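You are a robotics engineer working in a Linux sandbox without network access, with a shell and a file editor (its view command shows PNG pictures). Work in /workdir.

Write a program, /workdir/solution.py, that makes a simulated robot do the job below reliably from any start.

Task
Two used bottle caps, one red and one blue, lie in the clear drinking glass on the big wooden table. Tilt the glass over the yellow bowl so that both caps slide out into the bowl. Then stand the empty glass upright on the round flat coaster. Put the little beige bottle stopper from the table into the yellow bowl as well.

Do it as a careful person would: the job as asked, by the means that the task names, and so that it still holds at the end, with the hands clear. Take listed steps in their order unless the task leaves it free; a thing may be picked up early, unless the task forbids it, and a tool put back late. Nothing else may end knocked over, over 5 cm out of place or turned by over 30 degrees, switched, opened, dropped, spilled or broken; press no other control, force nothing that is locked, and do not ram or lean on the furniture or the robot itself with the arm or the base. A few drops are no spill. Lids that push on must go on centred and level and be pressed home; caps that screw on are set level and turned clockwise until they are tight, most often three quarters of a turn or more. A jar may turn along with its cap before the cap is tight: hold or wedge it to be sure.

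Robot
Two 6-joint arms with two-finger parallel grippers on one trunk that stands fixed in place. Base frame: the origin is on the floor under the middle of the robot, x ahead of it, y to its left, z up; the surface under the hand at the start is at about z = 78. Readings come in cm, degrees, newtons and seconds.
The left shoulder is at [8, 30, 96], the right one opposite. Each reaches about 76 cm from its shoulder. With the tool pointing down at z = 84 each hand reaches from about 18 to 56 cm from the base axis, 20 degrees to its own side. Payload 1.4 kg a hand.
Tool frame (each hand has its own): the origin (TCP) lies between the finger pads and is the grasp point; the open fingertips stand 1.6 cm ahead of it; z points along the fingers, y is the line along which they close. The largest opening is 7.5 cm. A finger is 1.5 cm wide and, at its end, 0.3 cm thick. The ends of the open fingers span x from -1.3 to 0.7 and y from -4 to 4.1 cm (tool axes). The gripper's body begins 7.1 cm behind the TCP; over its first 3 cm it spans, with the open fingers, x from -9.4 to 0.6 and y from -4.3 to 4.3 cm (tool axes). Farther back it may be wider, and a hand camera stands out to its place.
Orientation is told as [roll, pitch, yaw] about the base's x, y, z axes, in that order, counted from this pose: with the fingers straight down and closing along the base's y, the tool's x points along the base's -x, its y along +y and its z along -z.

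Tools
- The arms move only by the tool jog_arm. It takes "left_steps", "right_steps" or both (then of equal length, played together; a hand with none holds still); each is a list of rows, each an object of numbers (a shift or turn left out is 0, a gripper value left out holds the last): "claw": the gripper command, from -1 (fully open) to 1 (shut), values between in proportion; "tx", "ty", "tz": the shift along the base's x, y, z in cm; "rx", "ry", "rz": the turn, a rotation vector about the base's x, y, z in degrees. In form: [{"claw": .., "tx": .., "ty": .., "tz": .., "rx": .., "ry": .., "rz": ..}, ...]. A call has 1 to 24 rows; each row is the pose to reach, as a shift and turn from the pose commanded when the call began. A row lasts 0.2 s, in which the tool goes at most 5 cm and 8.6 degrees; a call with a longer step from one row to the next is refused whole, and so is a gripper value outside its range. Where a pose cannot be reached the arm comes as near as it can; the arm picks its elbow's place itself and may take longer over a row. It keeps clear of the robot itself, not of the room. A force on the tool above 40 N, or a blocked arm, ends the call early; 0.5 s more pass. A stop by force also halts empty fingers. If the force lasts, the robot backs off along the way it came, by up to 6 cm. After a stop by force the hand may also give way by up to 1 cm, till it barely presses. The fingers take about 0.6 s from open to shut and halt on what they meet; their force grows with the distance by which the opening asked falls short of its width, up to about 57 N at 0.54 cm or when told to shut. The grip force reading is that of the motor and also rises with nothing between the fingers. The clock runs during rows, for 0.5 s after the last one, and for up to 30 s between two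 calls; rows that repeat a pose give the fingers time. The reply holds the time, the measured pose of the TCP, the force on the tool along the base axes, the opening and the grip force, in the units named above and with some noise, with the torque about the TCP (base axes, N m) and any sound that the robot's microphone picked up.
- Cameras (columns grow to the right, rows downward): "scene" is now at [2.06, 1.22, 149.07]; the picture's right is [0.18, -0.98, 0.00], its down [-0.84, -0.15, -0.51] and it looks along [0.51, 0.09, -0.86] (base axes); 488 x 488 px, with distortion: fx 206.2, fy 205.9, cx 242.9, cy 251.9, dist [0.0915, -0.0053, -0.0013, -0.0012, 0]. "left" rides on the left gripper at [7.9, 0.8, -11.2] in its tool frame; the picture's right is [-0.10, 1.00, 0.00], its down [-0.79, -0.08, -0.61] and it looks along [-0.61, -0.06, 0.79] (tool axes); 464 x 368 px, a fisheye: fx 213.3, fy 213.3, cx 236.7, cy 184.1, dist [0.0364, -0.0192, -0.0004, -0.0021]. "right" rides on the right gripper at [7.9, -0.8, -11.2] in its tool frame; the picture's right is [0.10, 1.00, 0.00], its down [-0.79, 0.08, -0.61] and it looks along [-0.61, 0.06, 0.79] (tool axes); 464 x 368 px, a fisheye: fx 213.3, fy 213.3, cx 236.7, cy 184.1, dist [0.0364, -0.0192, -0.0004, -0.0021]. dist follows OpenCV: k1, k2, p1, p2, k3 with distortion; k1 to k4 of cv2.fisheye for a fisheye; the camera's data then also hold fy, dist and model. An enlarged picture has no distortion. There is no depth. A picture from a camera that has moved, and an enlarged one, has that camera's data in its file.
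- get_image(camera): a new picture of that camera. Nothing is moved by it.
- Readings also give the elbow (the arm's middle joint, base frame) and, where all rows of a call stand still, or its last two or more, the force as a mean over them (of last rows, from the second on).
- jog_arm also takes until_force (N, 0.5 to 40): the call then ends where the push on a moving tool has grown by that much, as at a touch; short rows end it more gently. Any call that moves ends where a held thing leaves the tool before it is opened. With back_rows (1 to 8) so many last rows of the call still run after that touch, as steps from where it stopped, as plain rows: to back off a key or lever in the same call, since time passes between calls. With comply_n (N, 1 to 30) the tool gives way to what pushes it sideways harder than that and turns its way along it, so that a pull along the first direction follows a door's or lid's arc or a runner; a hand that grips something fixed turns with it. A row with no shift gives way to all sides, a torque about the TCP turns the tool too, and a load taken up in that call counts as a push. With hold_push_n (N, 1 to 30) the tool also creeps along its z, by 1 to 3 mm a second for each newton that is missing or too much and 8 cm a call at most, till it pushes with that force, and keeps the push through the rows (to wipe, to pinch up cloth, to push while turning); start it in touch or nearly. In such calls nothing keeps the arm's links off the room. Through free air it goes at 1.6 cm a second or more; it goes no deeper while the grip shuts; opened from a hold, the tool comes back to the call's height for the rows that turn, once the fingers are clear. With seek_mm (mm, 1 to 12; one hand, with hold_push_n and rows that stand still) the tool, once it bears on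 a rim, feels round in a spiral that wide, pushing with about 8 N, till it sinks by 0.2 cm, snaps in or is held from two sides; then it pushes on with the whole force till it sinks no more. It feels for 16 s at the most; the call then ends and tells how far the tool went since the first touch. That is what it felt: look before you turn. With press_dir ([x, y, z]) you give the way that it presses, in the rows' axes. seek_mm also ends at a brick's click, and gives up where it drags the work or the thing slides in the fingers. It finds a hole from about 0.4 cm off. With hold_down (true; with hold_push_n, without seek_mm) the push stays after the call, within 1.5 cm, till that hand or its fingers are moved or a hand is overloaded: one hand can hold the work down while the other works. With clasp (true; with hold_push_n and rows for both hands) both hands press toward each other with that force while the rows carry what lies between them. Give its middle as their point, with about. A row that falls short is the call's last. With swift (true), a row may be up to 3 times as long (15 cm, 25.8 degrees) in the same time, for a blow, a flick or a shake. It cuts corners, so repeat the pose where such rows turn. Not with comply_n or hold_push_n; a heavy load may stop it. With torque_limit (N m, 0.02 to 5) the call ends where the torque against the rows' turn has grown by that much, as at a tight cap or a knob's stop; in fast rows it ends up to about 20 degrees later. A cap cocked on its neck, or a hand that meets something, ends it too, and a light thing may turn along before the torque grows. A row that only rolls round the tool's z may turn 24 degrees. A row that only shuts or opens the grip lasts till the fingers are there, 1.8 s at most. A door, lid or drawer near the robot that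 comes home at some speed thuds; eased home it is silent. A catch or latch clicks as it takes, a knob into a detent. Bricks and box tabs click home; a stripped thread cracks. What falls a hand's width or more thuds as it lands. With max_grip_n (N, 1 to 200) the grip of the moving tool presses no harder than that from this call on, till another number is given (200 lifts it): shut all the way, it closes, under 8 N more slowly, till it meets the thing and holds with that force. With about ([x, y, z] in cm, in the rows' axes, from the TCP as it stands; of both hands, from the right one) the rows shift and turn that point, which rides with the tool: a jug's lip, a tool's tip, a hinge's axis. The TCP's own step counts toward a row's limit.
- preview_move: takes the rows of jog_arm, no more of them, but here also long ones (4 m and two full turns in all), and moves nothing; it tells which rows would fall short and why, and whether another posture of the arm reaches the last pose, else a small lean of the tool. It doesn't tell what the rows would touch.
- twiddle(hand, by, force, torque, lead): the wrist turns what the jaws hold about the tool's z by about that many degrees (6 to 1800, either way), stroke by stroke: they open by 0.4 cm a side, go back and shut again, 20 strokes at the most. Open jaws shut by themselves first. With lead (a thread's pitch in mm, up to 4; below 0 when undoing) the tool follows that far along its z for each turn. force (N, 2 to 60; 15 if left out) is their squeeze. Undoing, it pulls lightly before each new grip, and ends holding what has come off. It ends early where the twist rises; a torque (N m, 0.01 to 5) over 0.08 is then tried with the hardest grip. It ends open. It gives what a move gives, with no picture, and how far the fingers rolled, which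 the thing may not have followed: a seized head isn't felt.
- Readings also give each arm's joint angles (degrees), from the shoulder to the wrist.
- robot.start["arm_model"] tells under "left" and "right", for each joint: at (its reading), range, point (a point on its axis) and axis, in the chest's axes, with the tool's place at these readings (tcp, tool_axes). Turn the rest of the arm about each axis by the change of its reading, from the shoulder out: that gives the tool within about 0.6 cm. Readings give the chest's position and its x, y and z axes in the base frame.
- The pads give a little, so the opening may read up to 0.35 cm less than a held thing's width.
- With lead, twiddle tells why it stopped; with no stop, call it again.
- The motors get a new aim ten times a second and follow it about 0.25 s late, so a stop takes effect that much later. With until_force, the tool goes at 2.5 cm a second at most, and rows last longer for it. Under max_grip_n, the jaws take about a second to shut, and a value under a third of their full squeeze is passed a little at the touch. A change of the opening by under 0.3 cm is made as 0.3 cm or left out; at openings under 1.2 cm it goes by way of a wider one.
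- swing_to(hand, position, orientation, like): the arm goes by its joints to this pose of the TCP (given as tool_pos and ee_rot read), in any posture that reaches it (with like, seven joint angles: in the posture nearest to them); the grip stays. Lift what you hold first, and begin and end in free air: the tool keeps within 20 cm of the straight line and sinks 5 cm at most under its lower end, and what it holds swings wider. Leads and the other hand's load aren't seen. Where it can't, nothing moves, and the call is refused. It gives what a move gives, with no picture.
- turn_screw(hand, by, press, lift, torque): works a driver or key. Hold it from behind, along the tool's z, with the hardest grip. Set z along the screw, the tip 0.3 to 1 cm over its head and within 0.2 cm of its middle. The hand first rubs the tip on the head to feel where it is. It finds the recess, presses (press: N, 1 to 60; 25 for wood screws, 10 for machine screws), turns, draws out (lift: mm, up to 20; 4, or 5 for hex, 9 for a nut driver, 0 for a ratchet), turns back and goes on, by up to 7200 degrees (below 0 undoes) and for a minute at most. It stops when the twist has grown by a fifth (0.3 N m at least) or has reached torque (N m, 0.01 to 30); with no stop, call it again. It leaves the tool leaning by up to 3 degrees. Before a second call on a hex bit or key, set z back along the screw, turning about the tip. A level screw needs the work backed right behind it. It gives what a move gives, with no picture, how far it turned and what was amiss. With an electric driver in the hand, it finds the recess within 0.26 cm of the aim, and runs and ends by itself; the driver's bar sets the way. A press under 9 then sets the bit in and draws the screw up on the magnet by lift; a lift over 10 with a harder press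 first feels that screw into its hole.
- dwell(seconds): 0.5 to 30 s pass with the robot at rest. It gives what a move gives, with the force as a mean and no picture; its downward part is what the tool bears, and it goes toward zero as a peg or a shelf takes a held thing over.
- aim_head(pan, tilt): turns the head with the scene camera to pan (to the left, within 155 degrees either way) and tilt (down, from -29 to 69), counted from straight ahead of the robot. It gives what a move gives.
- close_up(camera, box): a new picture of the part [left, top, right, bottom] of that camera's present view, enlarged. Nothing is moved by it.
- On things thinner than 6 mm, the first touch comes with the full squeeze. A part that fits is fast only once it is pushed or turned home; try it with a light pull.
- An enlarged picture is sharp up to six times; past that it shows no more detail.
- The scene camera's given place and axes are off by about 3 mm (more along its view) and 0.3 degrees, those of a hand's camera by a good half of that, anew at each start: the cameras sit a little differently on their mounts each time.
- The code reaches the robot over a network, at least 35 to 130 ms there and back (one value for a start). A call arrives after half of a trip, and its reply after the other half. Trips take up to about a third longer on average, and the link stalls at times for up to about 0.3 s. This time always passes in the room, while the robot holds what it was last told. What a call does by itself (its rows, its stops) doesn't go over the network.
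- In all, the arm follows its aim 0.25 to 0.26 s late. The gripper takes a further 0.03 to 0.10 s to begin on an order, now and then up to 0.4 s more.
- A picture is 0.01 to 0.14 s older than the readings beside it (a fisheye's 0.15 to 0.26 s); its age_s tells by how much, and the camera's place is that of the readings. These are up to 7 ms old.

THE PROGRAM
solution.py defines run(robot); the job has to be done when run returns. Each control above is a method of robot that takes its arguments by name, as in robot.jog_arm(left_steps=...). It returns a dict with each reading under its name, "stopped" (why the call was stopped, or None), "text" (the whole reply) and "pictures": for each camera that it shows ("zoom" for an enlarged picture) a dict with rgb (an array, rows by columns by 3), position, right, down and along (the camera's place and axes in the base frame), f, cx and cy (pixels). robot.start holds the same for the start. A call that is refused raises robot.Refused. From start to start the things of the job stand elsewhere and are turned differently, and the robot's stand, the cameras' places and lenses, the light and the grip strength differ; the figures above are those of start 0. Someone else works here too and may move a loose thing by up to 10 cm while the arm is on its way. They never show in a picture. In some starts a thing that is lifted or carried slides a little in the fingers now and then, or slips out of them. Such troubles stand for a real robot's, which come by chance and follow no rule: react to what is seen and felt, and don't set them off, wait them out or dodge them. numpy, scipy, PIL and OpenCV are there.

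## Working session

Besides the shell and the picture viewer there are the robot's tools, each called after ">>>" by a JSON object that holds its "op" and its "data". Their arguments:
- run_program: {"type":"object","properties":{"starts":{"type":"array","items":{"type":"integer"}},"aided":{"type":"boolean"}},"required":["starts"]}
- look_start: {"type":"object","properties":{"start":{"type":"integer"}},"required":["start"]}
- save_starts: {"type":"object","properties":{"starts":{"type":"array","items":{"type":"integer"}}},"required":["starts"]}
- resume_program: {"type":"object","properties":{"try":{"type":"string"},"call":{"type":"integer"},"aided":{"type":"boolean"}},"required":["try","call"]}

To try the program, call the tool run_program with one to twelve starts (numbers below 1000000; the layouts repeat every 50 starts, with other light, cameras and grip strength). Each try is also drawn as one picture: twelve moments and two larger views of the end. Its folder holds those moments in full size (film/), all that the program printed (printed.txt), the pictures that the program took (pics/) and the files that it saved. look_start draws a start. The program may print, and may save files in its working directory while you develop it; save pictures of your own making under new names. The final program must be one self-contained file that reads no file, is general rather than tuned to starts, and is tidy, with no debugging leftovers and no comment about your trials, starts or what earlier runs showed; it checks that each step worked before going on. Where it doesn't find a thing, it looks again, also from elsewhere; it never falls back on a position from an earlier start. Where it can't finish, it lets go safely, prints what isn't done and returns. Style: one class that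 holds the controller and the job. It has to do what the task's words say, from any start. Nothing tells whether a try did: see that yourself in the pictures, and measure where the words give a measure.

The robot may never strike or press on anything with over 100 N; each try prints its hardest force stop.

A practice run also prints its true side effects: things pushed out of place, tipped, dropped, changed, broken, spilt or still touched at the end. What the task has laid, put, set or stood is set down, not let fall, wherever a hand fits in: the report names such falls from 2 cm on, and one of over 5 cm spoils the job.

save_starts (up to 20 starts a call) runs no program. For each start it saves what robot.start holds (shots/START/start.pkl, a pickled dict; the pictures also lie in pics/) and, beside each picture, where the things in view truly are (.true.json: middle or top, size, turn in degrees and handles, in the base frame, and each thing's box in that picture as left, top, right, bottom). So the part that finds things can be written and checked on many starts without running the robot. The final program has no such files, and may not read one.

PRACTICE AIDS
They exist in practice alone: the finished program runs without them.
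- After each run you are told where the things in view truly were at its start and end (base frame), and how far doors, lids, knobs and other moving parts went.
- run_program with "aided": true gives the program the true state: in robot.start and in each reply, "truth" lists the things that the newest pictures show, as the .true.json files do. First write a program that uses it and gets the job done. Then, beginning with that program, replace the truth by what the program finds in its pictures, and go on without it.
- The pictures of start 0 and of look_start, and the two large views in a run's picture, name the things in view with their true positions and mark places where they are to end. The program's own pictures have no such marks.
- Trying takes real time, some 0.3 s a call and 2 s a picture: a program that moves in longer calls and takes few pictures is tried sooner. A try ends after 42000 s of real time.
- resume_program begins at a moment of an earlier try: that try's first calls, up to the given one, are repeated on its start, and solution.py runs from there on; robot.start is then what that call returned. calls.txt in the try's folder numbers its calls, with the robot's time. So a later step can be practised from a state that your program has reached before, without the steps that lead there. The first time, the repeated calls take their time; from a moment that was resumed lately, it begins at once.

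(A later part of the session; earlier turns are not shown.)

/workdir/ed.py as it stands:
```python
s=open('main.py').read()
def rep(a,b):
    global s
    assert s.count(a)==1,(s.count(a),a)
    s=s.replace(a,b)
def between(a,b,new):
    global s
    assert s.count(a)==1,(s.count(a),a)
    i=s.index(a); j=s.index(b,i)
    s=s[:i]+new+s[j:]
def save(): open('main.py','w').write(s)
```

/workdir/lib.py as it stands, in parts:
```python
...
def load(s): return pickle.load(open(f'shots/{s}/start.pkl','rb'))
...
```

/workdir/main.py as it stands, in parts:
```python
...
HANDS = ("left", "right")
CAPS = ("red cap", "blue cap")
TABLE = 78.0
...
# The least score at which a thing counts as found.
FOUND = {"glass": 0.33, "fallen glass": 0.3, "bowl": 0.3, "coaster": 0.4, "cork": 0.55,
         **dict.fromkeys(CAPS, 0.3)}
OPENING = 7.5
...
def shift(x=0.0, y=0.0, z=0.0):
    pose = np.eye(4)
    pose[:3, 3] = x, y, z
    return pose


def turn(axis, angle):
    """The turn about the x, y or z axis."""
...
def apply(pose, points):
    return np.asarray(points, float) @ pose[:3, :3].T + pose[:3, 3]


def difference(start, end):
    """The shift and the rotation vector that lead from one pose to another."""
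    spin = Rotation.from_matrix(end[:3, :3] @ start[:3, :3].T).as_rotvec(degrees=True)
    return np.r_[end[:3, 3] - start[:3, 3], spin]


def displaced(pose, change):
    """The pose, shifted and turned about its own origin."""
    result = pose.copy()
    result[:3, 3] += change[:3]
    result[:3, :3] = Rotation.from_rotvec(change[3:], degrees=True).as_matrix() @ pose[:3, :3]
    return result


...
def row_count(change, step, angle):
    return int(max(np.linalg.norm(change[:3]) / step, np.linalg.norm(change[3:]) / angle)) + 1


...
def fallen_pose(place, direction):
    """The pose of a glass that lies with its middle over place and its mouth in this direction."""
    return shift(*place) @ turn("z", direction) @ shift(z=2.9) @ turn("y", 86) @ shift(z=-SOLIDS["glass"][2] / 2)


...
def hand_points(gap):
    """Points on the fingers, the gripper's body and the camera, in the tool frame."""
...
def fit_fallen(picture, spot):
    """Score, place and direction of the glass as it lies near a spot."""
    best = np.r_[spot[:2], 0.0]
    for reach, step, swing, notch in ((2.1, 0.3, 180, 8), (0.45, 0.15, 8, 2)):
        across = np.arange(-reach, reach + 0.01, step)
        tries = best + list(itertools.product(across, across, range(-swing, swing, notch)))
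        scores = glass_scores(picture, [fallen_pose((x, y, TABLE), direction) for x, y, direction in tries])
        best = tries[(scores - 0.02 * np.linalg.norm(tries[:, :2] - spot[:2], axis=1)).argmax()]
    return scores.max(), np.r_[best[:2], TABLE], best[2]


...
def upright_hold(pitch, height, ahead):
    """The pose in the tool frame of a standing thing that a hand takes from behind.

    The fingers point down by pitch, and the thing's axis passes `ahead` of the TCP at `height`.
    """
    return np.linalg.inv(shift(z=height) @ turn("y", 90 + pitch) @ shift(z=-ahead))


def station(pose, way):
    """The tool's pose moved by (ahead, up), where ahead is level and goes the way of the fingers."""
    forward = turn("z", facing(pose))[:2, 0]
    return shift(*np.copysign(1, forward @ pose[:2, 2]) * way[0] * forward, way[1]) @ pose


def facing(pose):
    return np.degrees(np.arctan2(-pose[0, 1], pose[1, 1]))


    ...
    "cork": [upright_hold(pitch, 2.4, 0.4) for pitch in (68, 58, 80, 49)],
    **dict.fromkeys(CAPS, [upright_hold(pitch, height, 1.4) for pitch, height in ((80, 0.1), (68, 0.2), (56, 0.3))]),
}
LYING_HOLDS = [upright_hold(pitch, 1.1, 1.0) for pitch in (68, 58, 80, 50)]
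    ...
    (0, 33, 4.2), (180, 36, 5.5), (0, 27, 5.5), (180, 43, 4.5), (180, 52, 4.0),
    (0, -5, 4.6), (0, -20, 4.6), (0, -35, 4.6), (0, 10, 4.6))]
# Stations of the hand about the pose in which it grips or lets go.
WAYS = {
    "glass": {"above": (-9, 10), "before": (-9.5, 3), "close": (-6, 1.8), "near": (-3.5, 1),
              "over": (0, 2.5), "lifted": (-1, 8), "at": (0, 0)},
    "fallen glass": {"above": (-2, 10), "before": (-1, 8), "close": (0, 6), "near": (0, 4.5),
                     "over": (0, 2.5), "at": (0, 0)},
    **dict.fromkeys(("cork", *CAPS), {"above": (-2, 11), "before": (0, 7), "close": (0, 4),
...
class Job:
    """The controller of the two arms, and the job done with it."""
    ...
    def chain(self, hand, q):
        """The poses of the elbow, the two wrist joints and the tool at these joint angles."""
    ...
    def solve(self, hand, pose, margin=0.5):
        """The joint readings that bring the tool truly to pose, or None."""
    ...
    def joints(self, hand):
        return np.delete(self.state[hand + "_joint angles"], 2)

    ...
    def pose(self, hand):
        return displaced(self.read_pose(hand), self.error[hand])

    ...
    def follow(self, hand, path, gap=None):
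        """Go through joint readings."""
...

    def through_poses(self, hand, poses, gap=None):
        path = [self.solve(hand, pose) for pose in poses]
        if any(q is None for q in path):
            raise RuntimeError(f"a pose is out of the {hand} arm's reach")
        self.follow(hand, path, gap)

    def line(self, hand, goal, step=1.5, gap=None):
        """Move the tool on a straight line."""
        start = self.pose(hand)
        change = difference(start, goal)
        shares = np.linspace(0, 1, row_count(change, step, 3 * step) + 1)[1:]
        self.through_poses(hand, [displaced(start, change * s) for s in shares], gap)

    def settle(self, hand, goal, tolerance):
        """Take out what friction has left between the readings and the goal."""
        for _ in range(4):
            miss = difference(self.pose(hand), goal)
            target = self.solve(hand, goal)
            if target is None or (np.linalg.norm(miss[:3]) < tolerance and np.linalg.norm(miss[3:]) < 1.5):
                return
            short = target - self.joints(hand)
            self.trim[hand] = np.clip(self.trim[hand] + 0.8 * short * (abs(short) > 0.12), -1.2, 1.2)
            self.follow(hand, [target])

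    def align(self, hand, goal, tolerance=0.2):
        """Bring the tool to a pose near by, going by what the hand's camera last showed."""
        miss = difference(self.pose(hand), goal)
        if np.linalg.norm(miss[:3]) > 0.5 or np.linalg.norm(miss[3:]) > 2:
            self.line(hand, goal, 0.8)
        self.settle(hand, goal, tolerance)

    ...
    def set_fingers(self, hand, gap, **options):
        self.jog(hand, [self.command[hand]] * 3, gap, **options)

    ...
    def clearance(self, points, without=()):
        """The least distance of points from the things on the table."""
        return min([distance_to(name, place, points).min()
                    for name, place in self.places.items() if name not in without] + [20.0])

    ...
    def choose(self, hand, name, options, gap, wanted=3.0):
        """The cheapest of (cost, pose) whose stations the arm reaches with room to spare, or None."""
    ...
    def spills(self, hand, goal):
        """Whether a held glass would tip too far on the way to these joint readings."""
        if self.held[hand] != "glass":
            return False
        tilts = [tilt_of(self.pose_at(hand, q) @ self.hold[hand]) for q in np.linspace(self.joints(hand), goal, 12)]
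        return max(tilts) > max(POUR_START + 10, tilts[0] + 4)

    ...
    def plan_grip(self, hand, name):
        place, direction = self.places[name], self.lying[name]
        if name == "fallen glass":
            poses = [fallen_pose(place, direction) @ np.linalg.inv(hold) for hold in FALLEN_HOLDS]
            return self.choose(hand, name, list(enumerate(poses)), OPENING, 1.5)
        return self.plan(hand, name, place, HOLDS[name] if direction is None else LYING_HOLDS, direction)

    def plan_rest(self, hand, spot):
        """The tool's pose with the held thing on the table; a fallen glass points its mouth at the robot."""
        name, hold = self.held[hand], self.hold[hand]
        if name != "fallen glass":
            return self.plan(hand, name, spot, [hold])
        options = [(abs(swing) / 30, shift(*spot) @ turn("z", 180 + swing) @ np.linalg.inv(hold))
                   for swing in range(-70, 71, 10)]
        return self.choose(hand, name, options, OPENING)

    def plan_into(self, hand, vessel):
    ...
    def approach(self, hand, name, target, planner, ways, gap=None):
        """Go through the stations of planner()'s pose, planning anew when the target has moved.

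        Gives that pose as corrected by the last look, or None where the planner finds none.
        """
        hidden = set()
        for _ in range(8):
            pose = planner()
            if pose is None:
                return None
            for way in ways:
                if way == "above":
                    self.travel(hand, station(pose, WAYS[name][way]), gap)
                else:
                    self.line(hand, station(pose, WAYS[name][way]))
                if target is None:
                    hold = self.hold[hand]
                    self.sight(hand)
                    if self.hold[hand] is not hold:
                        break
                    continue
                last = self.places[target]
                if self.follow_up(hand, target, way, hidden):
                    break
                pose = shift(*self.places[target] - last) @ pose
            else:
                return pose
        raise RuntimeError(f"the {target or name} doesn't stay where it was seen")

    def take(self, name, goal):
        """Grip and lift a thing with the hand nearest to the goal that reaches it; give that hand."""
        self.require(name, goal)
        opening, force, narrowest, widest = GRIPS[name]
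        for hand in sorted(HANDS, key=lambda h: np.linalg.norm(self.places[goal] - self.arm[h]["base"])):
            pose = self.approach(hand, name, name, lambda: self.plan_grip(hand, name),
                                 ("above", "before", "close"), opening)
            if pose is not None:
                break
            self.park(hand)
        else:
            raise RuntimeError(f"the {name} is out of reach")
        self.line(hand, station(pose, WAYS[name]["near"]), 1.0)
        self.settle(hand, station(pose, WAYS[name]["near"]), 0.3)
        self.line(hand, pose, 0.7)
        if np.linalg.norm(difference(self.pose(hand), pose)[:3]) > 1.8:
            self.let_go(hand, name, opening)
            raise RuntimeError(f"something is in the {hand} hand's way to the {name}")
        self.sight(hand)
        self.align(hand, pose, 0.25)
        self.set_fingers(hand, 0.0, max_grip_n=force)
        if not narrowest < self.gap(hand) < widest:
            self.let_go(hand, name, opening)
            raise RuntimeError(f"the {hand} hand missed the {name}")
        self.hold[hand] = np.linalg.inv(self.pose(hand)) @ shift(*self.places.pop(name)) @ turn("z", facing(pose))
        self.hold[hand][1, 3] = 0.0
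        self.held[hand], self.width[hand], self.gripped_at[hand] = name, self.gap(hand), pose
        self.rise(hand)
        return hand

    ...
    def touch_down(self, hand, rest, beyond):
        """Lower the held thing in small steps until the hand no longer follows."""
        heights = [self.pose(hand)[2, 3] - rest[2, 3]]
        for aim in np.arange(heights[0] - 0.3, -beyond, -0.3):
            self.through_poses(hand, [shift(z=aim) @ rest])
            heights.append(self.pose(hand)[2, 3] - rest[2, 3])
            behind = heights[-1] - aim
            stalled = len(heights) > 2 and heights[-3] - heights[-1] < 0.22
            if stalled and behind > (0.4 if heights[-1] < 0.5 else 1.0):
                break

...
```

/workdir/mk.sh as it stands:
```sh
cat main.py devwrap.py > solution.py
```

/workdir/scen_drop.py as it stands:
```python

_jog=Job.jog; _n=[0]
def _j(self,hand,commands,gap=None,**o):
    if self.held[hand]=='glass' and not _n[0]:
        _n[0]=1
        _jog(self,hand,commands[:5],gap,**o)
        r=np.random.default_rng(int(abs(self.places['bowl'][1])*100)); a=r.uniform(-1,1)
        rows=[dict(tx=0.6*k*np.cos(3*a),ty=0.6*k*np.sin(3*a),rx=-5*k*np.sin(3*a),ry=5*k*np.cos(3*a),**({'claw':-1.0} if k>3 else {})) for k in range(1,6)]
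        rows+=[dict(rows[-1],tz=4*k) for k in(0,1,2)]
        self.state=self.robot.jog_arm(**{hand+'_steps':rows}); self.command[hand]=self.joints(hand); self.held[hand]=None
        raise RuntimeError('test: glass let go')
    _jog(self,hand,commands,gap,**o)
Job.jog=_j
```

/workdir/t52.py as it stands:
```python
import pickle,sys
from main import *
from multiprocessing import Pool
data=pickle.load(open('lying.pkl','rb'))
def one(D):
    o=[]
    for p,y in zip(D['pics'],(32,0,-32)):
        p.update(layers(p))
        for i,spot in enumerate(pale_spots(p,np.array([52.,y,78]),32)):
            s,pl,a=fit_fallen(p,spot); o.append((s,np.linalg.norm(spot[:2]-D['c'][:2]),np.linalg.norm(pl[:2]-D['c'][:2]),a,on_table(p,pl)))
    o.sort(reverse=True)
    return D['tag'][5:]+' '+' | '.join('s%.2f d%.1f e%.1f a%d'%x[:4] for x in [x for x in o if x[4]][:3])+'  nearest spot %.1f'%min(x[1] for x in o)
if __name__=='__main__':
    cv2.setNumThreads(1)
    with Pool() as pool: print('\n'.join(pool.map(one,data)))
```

View /workdir/v/m0.png

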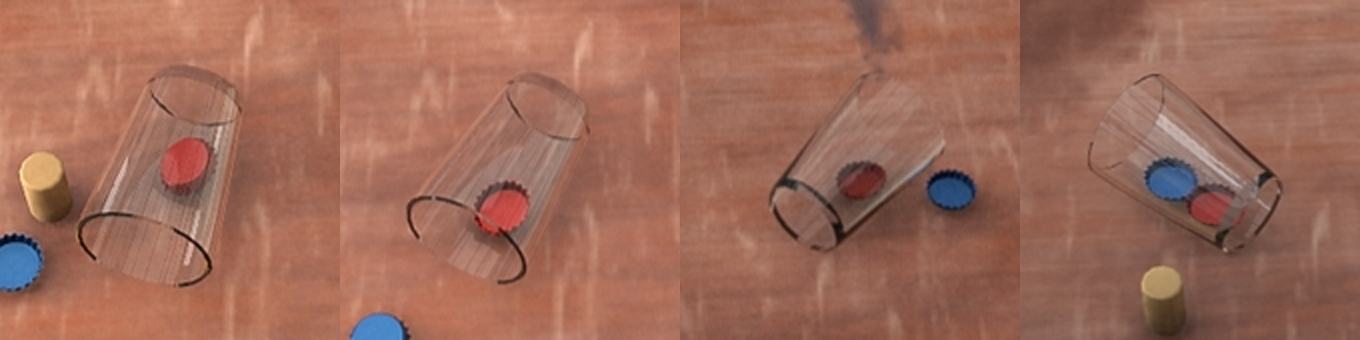

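```bash
cd /workdir && cat > edit12.py <<'EOF'
exec(open('ed.py').read())
rep('((2.1, 0.3, 180, 8), (0.45, 0.15, 8, 2))','((3.0, 0.3, 180, 8), (0.45, 0.15, 8, 2))')
rep('"fallen glass": 0.3,','"fallen glass": 0.29,')
rep('(0, -5, 4.6), (0, -20, 4.6), (0, -35, 4.6), (0, 10, 4.6))]','(0, -5, 4.6), (0, -20, 4.6), (0, -33, 4.6), (0, -44, 4.6), (0, 10, 4.6))]')
save()
EOF
python edit12.py; python t52.py | awk '{print $1,$2,$4,$5,"|",$7}' | paste - - | column -t; cat > t53.py <<'EOF'
import pickle,sys,time,types
from main import *
data=pickle.load(open('lying.pkl','rb'))
J=Job(types.SimpleNamespace(start=data[0]['start']))
for place in([40,5],[46,0],[52,8],[58,0],[50,22],[62,15],[64,-8],[45,-20]):
    s=''
    for d in range(0,360,10):
        J.places={'fallen glass':np.r_[place,TABLE]}; J.lying={'fallen glass':d}; o='.'
        for h in HANDS:
            p=J.plan_grip(h,'fallen glass')
            if p is not None: o='U' if o=='U' or (np.linalg.inv(p)@fallen_pose(J.places['fallen glass'],d))[2,2]<-.35 else 'l'
        s+=o
    print(place,s)
EOF
python t53.py
```

```text
[40, 5] lllllUUUUUUUUUUUUUUUUUUUUUUUUUUlllll
[46, 0] lllllllUUUUUUUUUUUUUUUUUUUUUUUllllll
[52, 8] llllllllUUUUUUUUUUUUUUUUUUUUllllllll
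[58, 0] lllllllll.UUUUUUUUUUUUUUUUU.llllllll
[50, 22] llllllllUUUUUUUUUUUUUUUUUUUlllllllll
[62, 15] lllll......UUUUUUUUUUUU......lllllll
[64, -8] lllllll.........UUUUUUUUU.........ll
[45, -20] lllllllllUUUUUUUUUUUUUUUUUUUUUllllllbash: column: command not found
```

```bash
cd /workdir && python t52.py | awk '{print $1,$2,$4,$5,"|",$7}' | paste - - - ; cat main.py scen_drop.py devwrap.py > solution.py
```

```text
014_start150 s0.31 e0.6 a-72 | s0.21	014_start151 s0.44 e0.2 a-150 | s0.20	014_start152 s0.41 e0.1 a150 | s0.23
014_start153 s0.43 e0.2 a-108 | s0.42	014_start154 s0.39 e0.1 a134 | s0.28	014_start155 s0.33 e0.1 a90 | s0.25
014_start156 s0.36 e0.3 a122 | s0.32	014_start158 s0.37 e0.1 a80 | s0.26	014_start160 s0.43 e0.2 a130 | s0.31
014_start162 s0.61 e0.1 a-100 | s0.26	014_start163 s0.36 e0.3 a164 | s0.23	014_start164 s0.37 e0.1 a136 | s0.36
016_start162 s0.36 e0.1 a-112 | s0.26	016_start163 s0.47 e0.1 a-128 | s0.47	016_start164 s0.39 e0.2 a-178 | s0.26
016_start165 s0.34 e0.2 a162 | s0.27	016_start166 s0.38 e0.1 a164 | s0.27	016_start167 s0.40 e0.4 a-166 | s0.28
017_start168 s0.41 e0.1 a166 | s0.26	017_start169 s0.38 e0.1 a154 | s0.23	017_start170 s0.31 e0.2 a-40 | s0.26
017_start172 s0.27 e0.1 a54 | s0.19		
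```

>>> {"op": "run_program", "data": {"starts": [172,170,176,177], "aided": true}}

```text
start 172: the program ran to its end; ended at 290 s after 165 calls; force stops 0; side effects: none; picture: runs/018_start172/film.png
truly, at the start (base frame, cm): ribbed glass middle [51.0, 0.0, 82.7], turned 90.0 degrees; enamel bowl middle [43.1, 23.5, 81.1], turned 150.0 degrees; cork coaster middle [60.5, -13.0, 78.3], turned 78.0 degrees; cork middle [47.5, 6.3, 79.9], turned 150.0 degrees
truly, at the end (base frame, cm): ribbed glass middle [49.7, -2.3, 82.7], turned 25.0 degrees; enamel bowl middle [43.1, 23.5, 81.1], turned 150.0 degrees; used crown cap middle [77.2, 6.8, 78.3], turned -43.0 degrees; used crown cap middle [61.9, 9.8, 78.3], turned -34.0 degrees; cork coaster middle [60.5, -13.0, 78.3], turned 78.0 degrees; cork middle [47.5, 6.3, 79.9], turned 150.0 degrees
Mishap: test: glass let go
Mishap: the red cap is out of reach
Mishap: the red cap is out of reach
Mishap: the red cap is out of reach
Mishap: the red cap is out of reach
Mishap: the red cap is out of reach
Mishap: the red cap is out of reach
Mishap: the red cap is out of reach
Mishap: the red cap is out of reach
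Mishap: the red cap is out of reach
Mishap: the red cap is out of reach
Mishap: the red cap is out of reach
Mishap: the red cap is out of reach
Mishap: the red cap is out of reach
Not done: the red cap lies on the table; the blue cap lies on the table; the glass does not stand on the coaster; the cork is not in the bowl.

start 170: the program ran to its end; ended at 244 s after 167 calls; force stops 0; side effects: none; picture: runs/018_start170/film.png
truly, at the start (base frame, cm): ribbed glass middle [56.0, -5.0, 82.7], turned 90.0 degrees; enamel bowl middle [67.7, 27.0, 81.1], turned 9.0 degrees; cork coaster middle [52.2, -35.0, 78.3], turned -8.0 degrees; cork middle [48.3, 14.6, 79.9], turned 82.0 degrees
truly, at the end (base frame, cm): ribbed glass middle [52.9, -34.7, 83.3], turned 44.0 degrees; enamel bowl middle [67.7, 27.0, 81.1], turned 9.0 degrees; used crown cap middle [68.4, 24.7, 79.1], turned 74.0 degrees; cork coaster middle [52.2, -35.0, 78.3], turned -8.0 degrees; cork middle [68.0, 27.2, 80.3], turned 97.0 degrees
Mishap: test: glass let go
Done: the caps and the cork are in the bowl, and the glass stands on the coaster.

start 176: the program ran to its end; ended at 363 s after 223 calls; force stops 0; side effects: none; picture: runs/018_start176/film.png
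truly, at the start (base frame, cm): ribbed glass middle [51.0, 0.0, 82.7], turned 90.0 degrees; enamel bowl middle [61.2, 20.8, 81.1], turned 2.0 degrees; cork coaster middle [47.3, -24.3, 78.3], turned -49.0 degrees; cork middle [42.7, -3.8, 79.9], turned 153.0 degrees
truly, at the end (base frame, cm): ribbed glass middle [47.5, -24.5, 83.3], turned -59.0 degrees; enamel bowl middle [61.2, 20.8, 81.1], turned 2.0 degrees; used crown cap middle [60.5, 23.0, 78.7], turned 168.0 degrees; used crown cap middle [61.0, 18.1, 78.7], turned -35.0 degrees; cork coaster middle [47.3, -24.3, 78.3], turned -49.0 degrees; cork middle [63.2, 20.0, 79.5], turned -141.0 degrees
Mishap: test: glass let go
Done: the caps and the cork are in the bowl, and the glass stands on the coaster.

start 177: the program ran to its end; ended at 675 s after 409 calls; force stops 0; side effects: none; picture: runs/018_start177/film.png
truly, at the start (base frame, cm): ribbed glass middle [56.0, -5.0, 82.7], turned 90.0 degrees; enamel bowl middle [71.0, 19.6, 81.1], turned -126.0 degrees; cork coaster middle [56.3, -19.6, 78.3], turned -20.0 degrees; cork middle [50.2, 13.7, 79.9], turned 94.0 degrees
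truly, at the end (base frame, cm): ribbed glass middle [56.7, -19.9, 83.3], turned -13.0 degrees; enamel bowl middle [71.0, 19.6, 81.1], turned -126.0 degrees; cork coaster middle [56.3, -19.6, 78.3], turned -20.0 degrees; cork middle [72.0, 19.3, 80.1], turned -7.0 degrees
Mishap: test: glass let go
Mishap: the red cap slipped out of the right hand
Mishap: the red cap slipped out of the right hand
Mishap: the red cap slipped out of the right hand
Mishap: the red cap slipped out of the right hand
Mishap: the right hand missed the red cap
Mishap: the right arm was held up: stopped in row 1 (right hand): the held thing left the tool; the commanded pose is now the measured one
Mishap: the right hand missed the red cap
Mishap: the red cap slipped out of the left hand
Mishap: the red cap slipped out of the left hand
Done: the caps and the cork are in the bowl, and the glass stands on the coaster.
```

```bash
cd /workdir && grep "survey ->" runs/018_start172/trace.txt | sed -n 2,4p | sed 's/bowl.*cork:[^]]*]//' | cut -c1-260; python - <<'EOF'
import pickle,types
from main import *
from PIL import Image
np.set_printoptions(linewidth=200,suppress=True,precision=2)
ims=[]
for d in('018_start177','018_start176','017_start169'):
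  log=pickle.load(open(f'runs/{d}/log.pkl','rb')); J=Job(types.SimpleNamespace(start=log[0][1]))
  for k,(n,r,st) in enumerate(log):
    if n=='jog_arm' and r['args'].get('max_grip_n')==10:
        h=[a for a in r['args'] if 'steps' in a][0][:-6]; J.state=r; J.error=r['job']['error']; P=J.pose(h)
        caps=[t for t in log[k-2][1].get('truth',[])+log[k-1][1].get('truth',[]) if 'cap' in t['name']]; t=min(caps,key=lambda t:np.linalg.norm(t['centre']-P[:3,3])) if caps else {}
        print(d,k,h,'tip',apply(P,[0,0,1.6]),'pitch %.0f'%np.degrees(np.arcsin(-P[2,2])),'gap',r[h+'_finger_gap'],r[h+'_finger_force'],'Fz',r[h+'_ft_force'][2],'next',log[k+1][1].get(h+'_finger_gap'),t.get('centre'),t.get('tilt'))
        m=max(i for i in range(k) if log[i][0]==h)
        ims.append(cv2.resize(log[m][1]['pictures'][h]['rgb'][::-1,::-1][165:255,160:290],None,fx=2.4,fy=2.4,interpolation=cv2.INTER_CUBIC))
ims=ims[:2]+ims[-6:]
Image.fromarray(np.vstack([np.hstack(ims[:4]),np.hstack(ims[4:8])])).save('v/m0.png')
EOF
```

```text
47    survey -> None {,fallen glass:[56.21, 6.25, 78.0]}{'bowl': set(), 'glass': set()}{'fallen glass': np.float64(28.0)}
87    survey -> None {fallen glass:[46.8, -6.15, 78.0],,red cap:[77.43, 6.42, 78.0],blue cap:[62.14, 9.38, 78.0]}{'bowl': set(), 'glass': set()}{'fallen glass': np.float64(-110.0)}
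126    survey -> None {glass:[49.82, -2.64, 78.0],,red cap:[77.43, 6.43, 78.0],blue cap:[62.16, 9.39, 78.0]}{'bowl': set(), 'glass': set()}{}
018_start177 108 right tip [46.04  7.65 78.16] pitch 68 gap 2.69 11.3 Fz 2.1 next 0.95 [46.3, 7.5, 78.3] 0
018_start177 128 right tip [46.26  8.1  78.18] pitch 68 gap 2.66 9.3 Fz 1.9 next 0.53 [46.6, 7.7, 78.3] 0
018_start177 151 right tip [46.58  8.25 78.17] pitch 68 gap 2.69 12.7 Fz 2.2 next 1.46 [46.9, 8.0, 78.3] 0
018_start177 171 right tip [46.89  8.85 78.18] pitch 67 gap 2.63 8.4 Fz 3.0 next 1.34 [47.2, 8.3, 78.3] 0
018_start177 192 right tip [47.3   8.99 78.3 ] pitch 56 gap 0.0 0.1 Fz 2.2 next 4.98 [47.4, 8.7, 78.3] 0
018_start177 216 right tip [48.91 10.33 78.6 ] pitch 54 gap 0.25 0.1 Fz -1.0 next 0.0 [48.8, 9.8, 78.3] 0
018_start177 234 right tip [49.89 11.48 78.29] pitch 56 gap 0.0 5.2 Fz 3.6 next 5.01 [50.1, 11.0, 78.3] 0
018_start177 254 left tip [51.65 13.02 78.3 ] pitch 80 gap 2.58 9.3 Fz 3.6 next 0.03 [52.1, 12.7, 78.3] 0
018_start177 271 left tip [51.67 12.75 78.08] pitch 80 gap 2.74 7.4 Fz 3.0 next 2.74 [52.1, 12.5, 78.3] 0
018_start177 296 left tip [61.4  14.82 78.41] pitch 56 gap 2.83 7.9 Fz 2.5 next 2.83 [60.9, 14.5, 78.3] 180
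018_start176 91 right tip [39.   12.58 78.22] pitch 68 gap 2.84 11.3 Fz 2.8 next 2.84 [38.9, 12.0, 78.3] 180
017_start169 110 left tip [35.5  12.93 78.15] pitch 79 gap 2.77 10.0 Fz 8.2 next 2.76 [35.7, 12.5, 78.3] 0
```

View /workdir/v/m0.png

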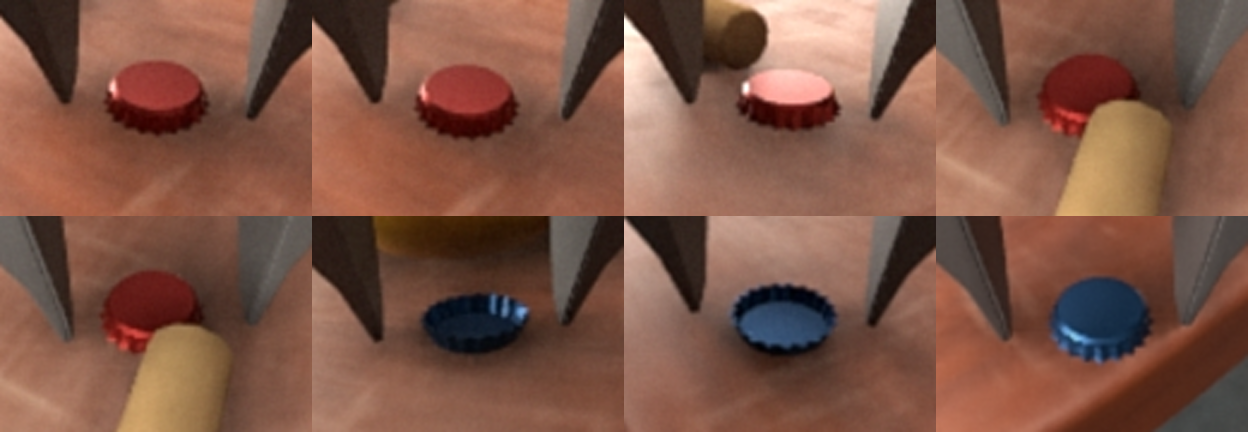

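```bash
cd /workdir && cat > edit13.py <<'EOF'
exec(open('ed.py').read())
rep('''    **dict.fromkeys(CAPS, [upright_hold(pitch, height, 1.4) for pitch, height in ((80, 0.1), (68, 0.2), (56, 0.3))]),
''','''    **dict.fromkeys(CAPS, [upright_hold(pitch, height, 1.4) @ shift(-past)
                           for pitch, height, past in ((80, 0.1, 0.1), (68, 0.2, 0.4), (56, 0.3, 0.5))]),
''')
rep('''        self.align(hand, pose, 0.25)
''','''        self.align(hand, pose, 0.25)
        if name in CAPS:
            self.touch_down(hand, pose, 1.0)
''')
rep('''        """Lower the held thing in small steps until the hand no longer follows."""''','''        """Lower the hand in small steps until it no longer follows."""''')
between('''    def line(self, hand, goal''','    def settle(','''    def line_to(self, hand, goal, step=1.5):
        """Poses on the straight line from the tool's pose to the goal."""
        start = self.pose(hand)
        change = difference(start, goal)
        return [displaced(start, change * s) for s in np.linspace(0, 1, row_count(change, step, 3 * step) + 1)[1:]]

    def line(self, hand, goal, step=1.5):
        self.through_poses(hand, self.line_to(hand, goal, step))

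''')
rep('''    def through_poses(self, hand, poses, gap=None):''','''    def through_poses(self, hand, poses):''')
rep('''            raise RuntimeError(f"a pose is out of the {hand} arm's reach")
        self.follow(hand, path, gap)
''','''            raise RuntimeError(f"a pose is out of the {hand} arm's reach")
        self.follow(hand, path)
''')
rep('''        options = [(abs(swing) / 30, shift(*spot) @ turn("z", 180 + swing) @ np.linalg.inv(hold))
                   for swing in range(-70, 71, 10)]
        return self.choose(hand, name, options, OPENING)
''','''        options = []
        for swing in range(-80, 81, 10):
            pose = shift(*spot) @ turn("z", 180 + swing) @ np.linalg.inv(hold)
            way = self.line_to(hand, station(pose, WAYS[name]["above"]))
            if all(self.solve(hand, on_the_way, 1.5) is not None for on_the_way in way):
                options.append((abs(swing) / 30, pose))
        return self.choose(hand, name, options, OPENING)
''')
rep('''                if way == "above":
''','''                if way == "above" and self.held[hand] != "fallen glass":
''')
save()
EOF
python edit13.py && grep -n "self.line(.*gap" main.py; cat > scen_tip.py <<'EOF'

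_jog=Job.jog; _n=[0]
def _j(self,hand,commands,gap=None,**o):
    if self.held[hand]=='glass' and not _n[0]:
        _n[0]=1
        _jog(self,hand,commands[:3],gap,**o)
        f=np.radians(facing(self.pose(hand))); a=[-1,1,1,-1,1][int(abs(self.places['bowl'][1])*10)%5]; ax=np.array([-np.sin(f),np.cos(f)]); 
        ax=ax+a*1.0*np.array([np.cos(f),np.sin(f)]); ax/=np.linalg.norm(ax)
        rows=[dict(rx=5*k*ax[0],ry=5*k*ax[1],tz=0.0) for k in range(1,9)]
        rows+=[dict(rows[-1],claw=-1.0)]*3+[dict(rows[-1],claw=-1.0,tz=3*k) for k in(1,2,3)]
        self.state=self.robot.jog_arm(**{hand+'_steps':rows}); self.command[hand]=self.chain and self.solve(hand,displaced(displaced(self.chain(hand,self.command[hand])[3],np.array([0,0,9,40*ax[0],40*ax[1],0])),self.error[hand])); self.held[hand]=None
        if self.command[hand] is None: self.command[hand]=self.joints(hand)
        raise RuntimeError('test: glass let go')
    _jog(self,hand,commands,gap,**o)
Job.jog=_j
EOF
cat main.py scen_tip.py devwrap.py > solution.py
```

```text
(no output)
```

>>> {"op": "run_program", "data": {"starts": [178,179,200,201,202,203], "aided": true}}

```text
start 178: the program ran to its end; ended at 160 s after 109 calls; force stops 0; side effects: none; picture: runs/019_start178/film.png
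truly, at the start (base frame, cm): ribbed glass middle [46.0, 5.0, 82.7], turned 90.0 degrees; enamel bowl middle [45.3, 27.8, 81.1], turned -147.0 degrees; cork coaster middle [46.6, -8.9, 78.3], turned 53.0 degrees; cork middle [36.0, 14.6, 79.9], turned -87.0 degrees; bread cloth middle [76.1, -46.9, 86.2], its own corners [[102.3, -56.4, 78.1], [83.9, -22.1, 78.1], [51.1, -36.7, 78.1], [68.3, -71.3, 78.1]], 56% lying open; bread basket middle [76.0, -47.0, 82.6], turned 90.0 degrees
truly, at the end (base frame, cm): ribbed glass middle [47.2, -9.1, 83.3], turned 50.0 degrees; enamel bowl middle [45.3, 27.8, 81.1], turned -147.0 degrees; used crown cap middle [47.9, 27.3, 78.7], turned -33.0 degrees; used crown cap middle [43.6, 27.4, 78.7], turned -50.0 degrees; cork coaster middle [46.6, -8.9, 78.3], turned 53.0 degrees; cork middle [46.2, 29.8, 79.5], turned -64.0 degrees
Mishap: test: glass let go
Done: the caps and the cork are in the bowl, and the glass stands on the coaster.

start 179: the program ran to its end; ended at 230 s after 153 calls; force stops 0; side effects: none; picture: runs/019_start179/film.png
truly, at the start (base frame, cm): ribbed glass middle [51.0, 0.0, 82.7], turned 90.0 degrees; enamel bowl middle [66.5, 29.0, 81.1], turned 66.0 degrees; cork coaster middle [46.0, -33.2, 78.3], turned -152.0 degrees; cork middle [48.0, 18.8, 79.9], turned -172.0 degrees
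truly, at the end (base frame, cm): ribbed glass middle [46.9, -33.2, 83.3], turned 62.0 degrees; enamel bowl middle [66.5, 29.0, 81.1], turned 66.0 degrees; used crown cap middle [66.0, 30.3, 78.7], turned -97.0 degrees; cork coaster middle [46.0, -33.2, 78.3], turned -152.0 degrees; cork middle [68.7, 28.7, 80.9], turned -159.0 degrees
Mishap: test: glass let go
Done: the caps and the cork are in the bowl, and the glass stands on the coaster.

start 200: the program ran to its end; ended at 215 s after 149 calls; force stops 0; side effects: none; picture: runs/019_start200/film.png
truly, at the start (base frame, cm): ribbed glass middle [51.0, 0.0, 82.7], turned 90.0 degrees; enamel bowl middle [59.2, 20.1, 81.1], turned 83.0 degrees; cork coaster middle [63.5, -20.1, 78.3], turned 62.0 degrees; cork middle [44.3, 19.3, 79.9], turned -72.0 degrees
truly, at the end (base frame, cm): ribbed glass middle [64.1, -20.1, 83.3], turned 52.0 degrees; enamel bowl middle [59.2, 20.1, 81.1], turned 83.0 degrees; used crown cap middle [58.0, 19.4, 78.7], turned 140.0 degrees; used crown cap middle [61.4, 20.9, 78.7], turned -41.0 degrees; cork coaster middle [63.5, -20.1, 78.3], turned 61.0 degrees; cork middle [59.4, 20.1, 80.9], turned -71.0 degrees
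Mishap: test: glass let go
Done: the caps and the cork are in the bowl, and the glass stands on the coaster.

start 201: the program ran to its end; ended at 172 s after 113 calls; force stops 0; side effects: none; picture: runs/019_start201/film.png
truly, at the start (base frame, cm): ribbed glass middle [51.0, 0.0, 82.7], turned 90.0 degrees; enamel bowl middle [59.5, 30.0, 81.1], turned 97.0 degrees; cork coaster middle [56.7, -14.9, 78.3], turned -83.0 degrees; cork middle [44.8, 3.5, 79.9], turned -66.0 degrees
truly, at the end (base frame, cm): ribbed glass middle [57.1, -14.8, 83.3], turned 70.0 degrees; enamel bowl middle [59.5, 30.0, 81.1], turned 97.0 degrees; used crown cap middle [57.0, 29.2, 78.7], turned 140.0 degrees; used crown cap middle [60.6, 27.7, 78.7], turned -179.0 degrees; cork coaster middle [56.7, -14.9, 78.3], turned -83.0 degrees; cork middle [59.4, 30.2, 80.3], turned -31.0 degrees
Mishap: test: glass let go
Done: the caps and the cork are in the bowl, and the glass stands on the coaster.

start 202: the program ran to its end; ended at 217 s after 147 calls; force stops 0; side effects: none; picture: runs/019_start202/film.png
truly, at the start (base frame, cm): ribbed glass middle [51.0, -5.0, 82.7], turned 90.0 degrees; enamel bowl middle [59.6, 27.6, 81.1], turned -115.0 degrees; cork coaster middle [47.9, -37.6, 78.3], turned 51.0 degrees; cork middle [53.0, 4.3, 79.9], turned -37.0 degrees
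truly, at the end (base frame, cm): ribbed glass middle [48.8, -37.6, 83.3], turned 64.0 degrees; enamel bowl middle [59.6, 27.6, 81.1], turned -115.0 degrees; used crown cap middle [57.3, 26.5, 78.7], turned -41.0 degrees; used crown cap middle [59.4, 29.5, 78.7], turned 87.0 degrees; cork coaster middle [47.9, -37.6, 78.3], turned 51.0 degrees; cork middle [60.8, 26.1, 79.5], turned 13.0 degrees
Mishap: test: glass let go
Done: the caps and the cork are in the bowl, and the glass stands on the coaster.

start 203: the program ran to its end; ended at 955 s after 364 calls; force stops 0; side effects: glass tipped; picture: runs/019_start203/film.png
truly, at the start (base frame, cm): ribbed glass middle [51.0, 0.0, 82.7], turned 90.0 degrees; enamel bowl middle [52.3, 22.7, 81.1], turned -50.0 degrees; cork coaster middle [49.6, -17.6, 78.3], turned 108.0 degrees; cork middle [42.5, 6.0, 79.9], turned -156.0 degrees
truly, at the end (base frame, cm): ribbed glass middle [40.1, 3.3, 80.9], turned 75.0 degrees; enamel bowl middle [52.3, 22.7, 81.1], turned -50.0 degrees; used crown cap middle [33.7, 5.0, 78.3], turned -50.0 degrees; cork coaster middle [49.6, -17.6, 78.3], turned 108.0 degrees; cork middle [41.8, 6.8, 80.0], turned 177.0 degrees
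Mishap: test: glass let go
Mishap: the fallen glass is out of reach
Mishap: the fallen glass is out of reach
Mishap: the fallen glass is out of reach
Mishap: the fallen glass is out of reach
Mishap: the fallen glass is out of reach
Mishap: the fallen glass is out of reach
Mishap: the fallen glass is out of reach
Mishap: the fallen glass is out of reach
Mishap: the fallen glass is out of reach
Mishap: the fallen glass is out of reach
Mishap: the fallen glass is out of reach
Mishap: the fallen glass is out of reach
Mishap: the fallen glass is out of reach
Mishap: the fallen glass is out of reach
Mishap: the fallen glass is out of reach
Not done: the glass lies on its side; the red cap lies on the table; the glass does not stand on the coaster; the cork is not in the bowl; the blue cap is not seen in the bowl.
```

```bash
cd /workdir && cat > edit14.py <<'EOF'
exec(open('ed.py').read())
between('    def choose(self','    def spills(','''    def choose(self, hand, name, options, gap, wanted=3.0):
        """The cheapest of (cost, pose) whose stations the arm reaches with room to spare, or None.

        Where a fallen glass lies against the cork or a cap, the hand may brush them.
        """
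        best, least = None, np.inf
        brushed = ["cork", *CAPS] if name == "fallen glass" else []
        for cost, pose in sorted(options, key=lambda option: option[0]):
            stations = [station(pose, way) for way in WAYS[name].values()]
            if cost < least and all(self.solve(hand, s, 3) is not None for s in stations):
                points = np.vstack([apply(s, hand_points(gap)) for s in stations])
                cost += 2.5 * max(0.0, wanted - self.clearance(points, [name, "coaster"]))
                if (cost < least and self.clearance(points, [name, "coaster", *brushed]) > 0.6
                        and points[:, 2].min() > TABLE - 0.3 and not self.spills(hand, self.solve(hand, stations[0]))):
                    best, least = pose, cost
        return best

''')
save()
EOF
python edit14.py; cat > scen_tip.py <<'EOF'

_ap=Job.approach; _n=[0]
def _a(self,hand,name,*a):
    pose=_ap(self,hand,name,*a)
    if name=='glass' and not _n[0] and pose is not None:
        _n[0]=1
        self.line(hand,station(pose,(-7,5))); self.set_fingers(hand,0.0)
        self.line(hand,station(pose,(0.5,4.5)),1.0); self.line(hand,station(pose,(-4,8)))
        raise RuntimeError('test: glass pushed over')
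    return pose
Job.approach=_a
EOF
cat main.py scen_tip.py devwrap.py > solution.py
```

```text
(no output)
```

>>> {"op": "run_program", "data": {"starts": [205,206,211,216,224], "aided": true}}

```text
start 205: the program ran to its end; ended at 544 s after 292 calls; force stops 0; side effects: none; picture: runs/020_start205/film.png
truly, at the start (base frame, cm): ribbed glass middle [51.0, 0.0, 82.7], turned 90.0 degrees; enamel bowl middle [66.5, 22.0, 81.1], turned -76.0 degrees; cork coaster middle [43.5, -31.2, 78.3], turned 115.0 degrees; cork middle [40.6, 16.1, 79.9], turned 83.0 degrees
truly, at the end (base frame, cm): ribbed glass middle [44.3, -31.3, 83.3], turned 165.0 degrees; enamel bowl middle [66.5, 22.0, 81.1], turned -76.0 degrees; used crown cap middle [67.8, 19.5, 79.3], turned -74.0 degrees; used crown cap middle [66.2, 20.1, 78.7], turned -129.0 degrees; cork coaster middle [43.5, -31.2, 78.3], turned 115.0 degrees; cork middle [65.4, 23.9, 79.5], turned -9.0 degrees
Mishap: test: glass pushed over
Done: the caps and the cork are in the bowl, and the glass stands on the coaster.

start 206: the program ran to its end; ended at 650 s after 338 calls; force stops 0; side effects: none; picture: runs/020_start206/film.png
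truly, at the start (base frame, cm): ribbed glass middle [51.0, 5.0, 82.7], turned 90.0 degrees; enamel bowl middle [59.1, 19.5, 81.1], turned -110.0 degrees; cork coaster middle [50.0, -7.4, 78.3], turned 18.0 degrees; cork middle [42.4, 8.6, 79.9], turned -79.0 degrees; bread cloth middle [81.1, -46.9, 86.2], its own corners [[107.3, -56.4, 78.1], [88.9, -22.1, 78.1], [56.1, -36.7, 78.1], [73.3, -71.3, 78.1]], 56% lying open
truly, at the end (base frame, cm): ribbed glass middle [50.6, -7.9, 83.3], turned 164.0 degrees; enamel bowl middle [59.1, 19.4, 81.1], turned -110.0 degrees; used crown cap middle [61.0, 20.7, 78.7], turned 26.0 degrees; used crown cap middle [59.5, 16.7, 78.7], turned 44.0 degrees; cork coaster middle [50.0, -7.4, 78.3], turned 18.0 degrees; cork middle [58.6, 19.2, 80.3], turned -55.0 degrees
Mishap: test: glass pushed over
Done: the caps and the cork are in the bowl, and the glass stands on the coaster.

start 211: the program ran to its end; ended at 610 s after 320 calls; force stops 0; side effects: none; picture: runs/020_start211/film.png
truly, at the start (base frame, cm): ribbed glass middle [51.0, 0.0, 82.7], turned 90.0 degrees; enamel bowl middle [61.9, 33.2, 81.1], turned -6.0 degrees; cork coaster middle [43.9, -30.1, 78.3], turned 35.0 degrees; cork middle [43.8, -4.5, 79.9], turned -179.0 degrees
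truly, at the end (base frame, cm): ribbed glass middle [44.6, -30.0, 83.3], turned 45.0 degrees; enamel bowl middle [61.9, 33.2, 81.1], turned -6.0 degrees; used crown cap middle [64.4, 33.6, 78.7], turned -64.0 degrees; used crown cap middle [59.5, 31.9, 78.7], turned 110.0 degrees; cork coaster middle [43.9, -30.1, 78.3], turned 35.0 degrees; cork middle [61.8, 33.2, 79.5], turned 14.0 degrees
Mishap: test: glass pushed over
Mishap: the fallen glass slipped out of the right hand
Done: the caps and the cork are in the bowl, and the glass stands on the coaster.

start 216: the program ran to its end; ended at 454 s after 269 calls; force stops 0; side effects: none; picture: runs/020_start216/film.png
truly, at the start (base frame, cm): ribbed glass middle [46.0, -5.0, 82.7], turned 90.0 degrees; enamel bowl middle [61.1, 8.0, 81.1], turned -145.0 degrees; cork coaster middle [58.2, -19.4, 78.3], turned -158.0 degrees; cork middle [43.3, 2.0, 79.9], turned -119.0 degrees
truly, at the end (base frame, cm): ribbed glass middle [58.6, -19.3, 83.3], turned -102.0 degrees; enamel bowl middle [61.1, 8.0, 81.1], turned -145.0 degrees; used crown cap middle [62.5, 6.8, 78.7], turned -96.0 degrees; used crown cap middle [59.1, 6.2, 78.7], turned 0.0 degrees; cork coaster middle [58.2, -19.4, 78.3], turned -158.0 degrees; cork middle [59.7, 9.5, 79.5], turned -132.0 degrees
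Mishap: test: glass pushed over
Done: the caps and the cork are in the bowl, and the glass stands on the coaster.

start 224: the program ran to its end; ended at 611 s after 327 calls; force stops 0; side effects: none; picture: runs/020_start224/film.png
truly, at the start (base frame, cm): ribbed glass middle [46.0, 0.0, 82.7], turned 90.0 degrees; enamel bowl middle [42.5, 24.3, 81.1], turned -101.0 degrees; cork coaster middle [37.9, -18.5, 78.3], turned 2.0 degrees; cork middle [41.5, 13.2, 79.9], turned 5.0 degrees; bread cloth middle [76.1, -51.9, 86.2], its own corners [[102.3, -61.4, 78.1], [83.9, -27.1, 78.1], [51.1, -41.7, 78.1], [68.3, -76.3, 78.1]], 56% lying open; bread basket middle [76.0, -52.0, 82.6], turned 90.0 degrees
truly, at the end (base frame, cm): ribbed glass middle [38.2, -19.0, 83.3], turned 102.0 degrees; enamel bowl middle [42.5, 24.3, 81.1], turned -101.0 degrees; used crown cap middle [41.9, 21.8, 78.7], turned 159.0 degrees; used crown cap middle [39.6, 25.0, 79.0], turned 43.0 degrees; cork coaster middle [37.9, -18.5, 78.3], turned 2.0 degrees; cork middle [42.2, 24.5, 80.3], turned 92.0 degrees
Mishap: test: glass pushed over
Mishap: the fallen glass slipped out of the right hand
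Done: the caps and the cork are in the bowl, and the glass stands on the coaster.
```

```bash
cd /workdir && python - <<'EOF'
import pickle,types
from main import *
np.set_printoptions(linewidth=200,suppress=True,precision=1)
for d in('020_start211','020_start224','020_start205'):
  log=pickle.load(open(f'runs/{d}/log.pkl','rb')); J=Job(types.SimpleNamespace(start=log[0][1]))
  for k,(n,r,st) in enumerate(log):
    if n=='jog_arm' and r['args'].get('max_grip_n')==40 and 'fallen glass' in r['job']['places']:
        h=[a for a in r['args'] if 'steps' in a][0][:-6]; J.state=r; J.error=r['job']['error']; P=J.pose(h)
        print(d,k,h,'pitch %.0f'%np.degrees(np.arcsin(-P[2,2])),'facing %.0f'%facing(P),'tcp',P[:3,3],[(log[i][1].get(h+'_finger_gap'),log[i][1].get(h+'_finger_force'),(log[i][1].get('stopped') or '')[:18]) for i in range(k,k+3)],[(t['centre'],t['tilt']) for i in(k,k+1) for t in log[i][1]['truth'] if 'glass' in t['name']])
EOF
```

```text
020_start211 59 left pitch 53 facing -74 tcp [53.  -7.3 80.9] [(5.66, 33.5, ''), (5.66, 33.7, ''), (5.66, 33.8, '')] [([53.2, -7.9, 80.9], 87), ([52.3, -7.3, 88.2], 88)]
020_start211 114 right pitch 59 facing 70 tcp [49.4  4.8 81. ] [(5.78, 33.8, ''), (2.96, 0.0, 'stopped in row 9 ('), (7.5, 0.1, '')] [([50.2, 5.8, 80.9], 86), ([49.4, 4.0, 83.3], 27)]
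020_start211 154 right pitch 58 facing 76 tcp [47.7 -2.2 81.2] [(5.72, 33.3, ''), (5.72, 33.4, ''), (5.72, 33.5, '')] [([48.2, -1.4, 80.9], 86), ([47.8, -1.7, 88.5], 85)]
020_start224 59 right pitch 53 facing -32 tcp [52.6 -3.6 81.3] [(5.64, 31.8, ''), (1.95, 0.0, 'stopped in row 8 ('), (7.49, 0.1, '')] [([52.8, -3.8, 80.9], 86), ([56.3, -5.5, 80.9], 86)]
020_start224 96 right pitch 53 facing -30 tcp [55.8 -5.5 81.1] [(5.59, 31.8, ''), (5.59, 32.7, ''), (5.59, 33.0, '')] [([56.3, -5.7, 80.9], 87), ([56.1, -5.8, 88.7], 87)]
020_start224 139 left pitch 58 facing -80 tcp [49.3  1.8 81.3] [(5.67, 32.6, ''), (5.67, 32.6, ''), (5.67, 32.4, '')] [([49.0, 0.8, 80.9], 86), ([48.8, 1.3, 88.5], 85)]
020_start205 63 left pitch 53 facing -32 tcp [57.  -2.8 81.1] [(5.44, 33.1, ''), (5.44, 33.3, ''), (5.44, 32.9, '')] [([58.1, -3.9, 80.9], 87), ([57.8, -3.6, 89.0], 88)]
020_start205 131 right pitch 58 facing 78 tcp [49.5 -2.  81.3] [(5.65, 37.5, ''), (5.65, 37.3, ''), (5.65, 37.4, '')] [([50.0, -1.4, 80.9], 86), ([49.7, -1.6, 88.6], 86)]
```

```bash
cd /workdir && cp main.py main_v6.py && sh mk.sh && cat scan.py | head -30
```

```text
import sys,glob,pickle,re
import numpy as np
for d in sorted(glob.glob(f'runs/{sys.argv[1]}_*'),key=lambda x:int(x.split('start')[-1])):
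    tr=open(d+'/trace.txt').read().split('\n'); log=pickle.load(open(d+'/log.pkl','rb'))
    gaps=[]; 
    for k,(n,r,st) in enumerate(log):
        j=r.get('job')
        if j:
            for h in('left','right'):
                if j['held'][h] and h+'_finger_gap' in r:
                    g=(h[0]+j['held'][h][0],r[h+'_finger_gap'])
                    if not gaps or gaps[-1][1]!=g[0] or abs(gaps[-1][2]-g[1])>0.04: gaps.append((k,*g))
    print(d[5:],' '.join(f'{k}:{a}{g}' for k,a,g in gaps),'| None looks',[l.split()[0]+l.split()[3] for l in tr if 'look' in l and '-> None' in l],'unsure',[l.split()[0] for l in tr if 'sight' in l and 'False' in l])
    for l in tr:
        if '!!' in l or 'Error' in l: print('    ',l[:200])
    seen={}
    for l in tr:
        m=re.search(r'truth (enamel bowl|cork coaster) (.*)',l)
        if m:
            if m[1] in seen: print('    ',l)
            seen[m[1]]=1
```

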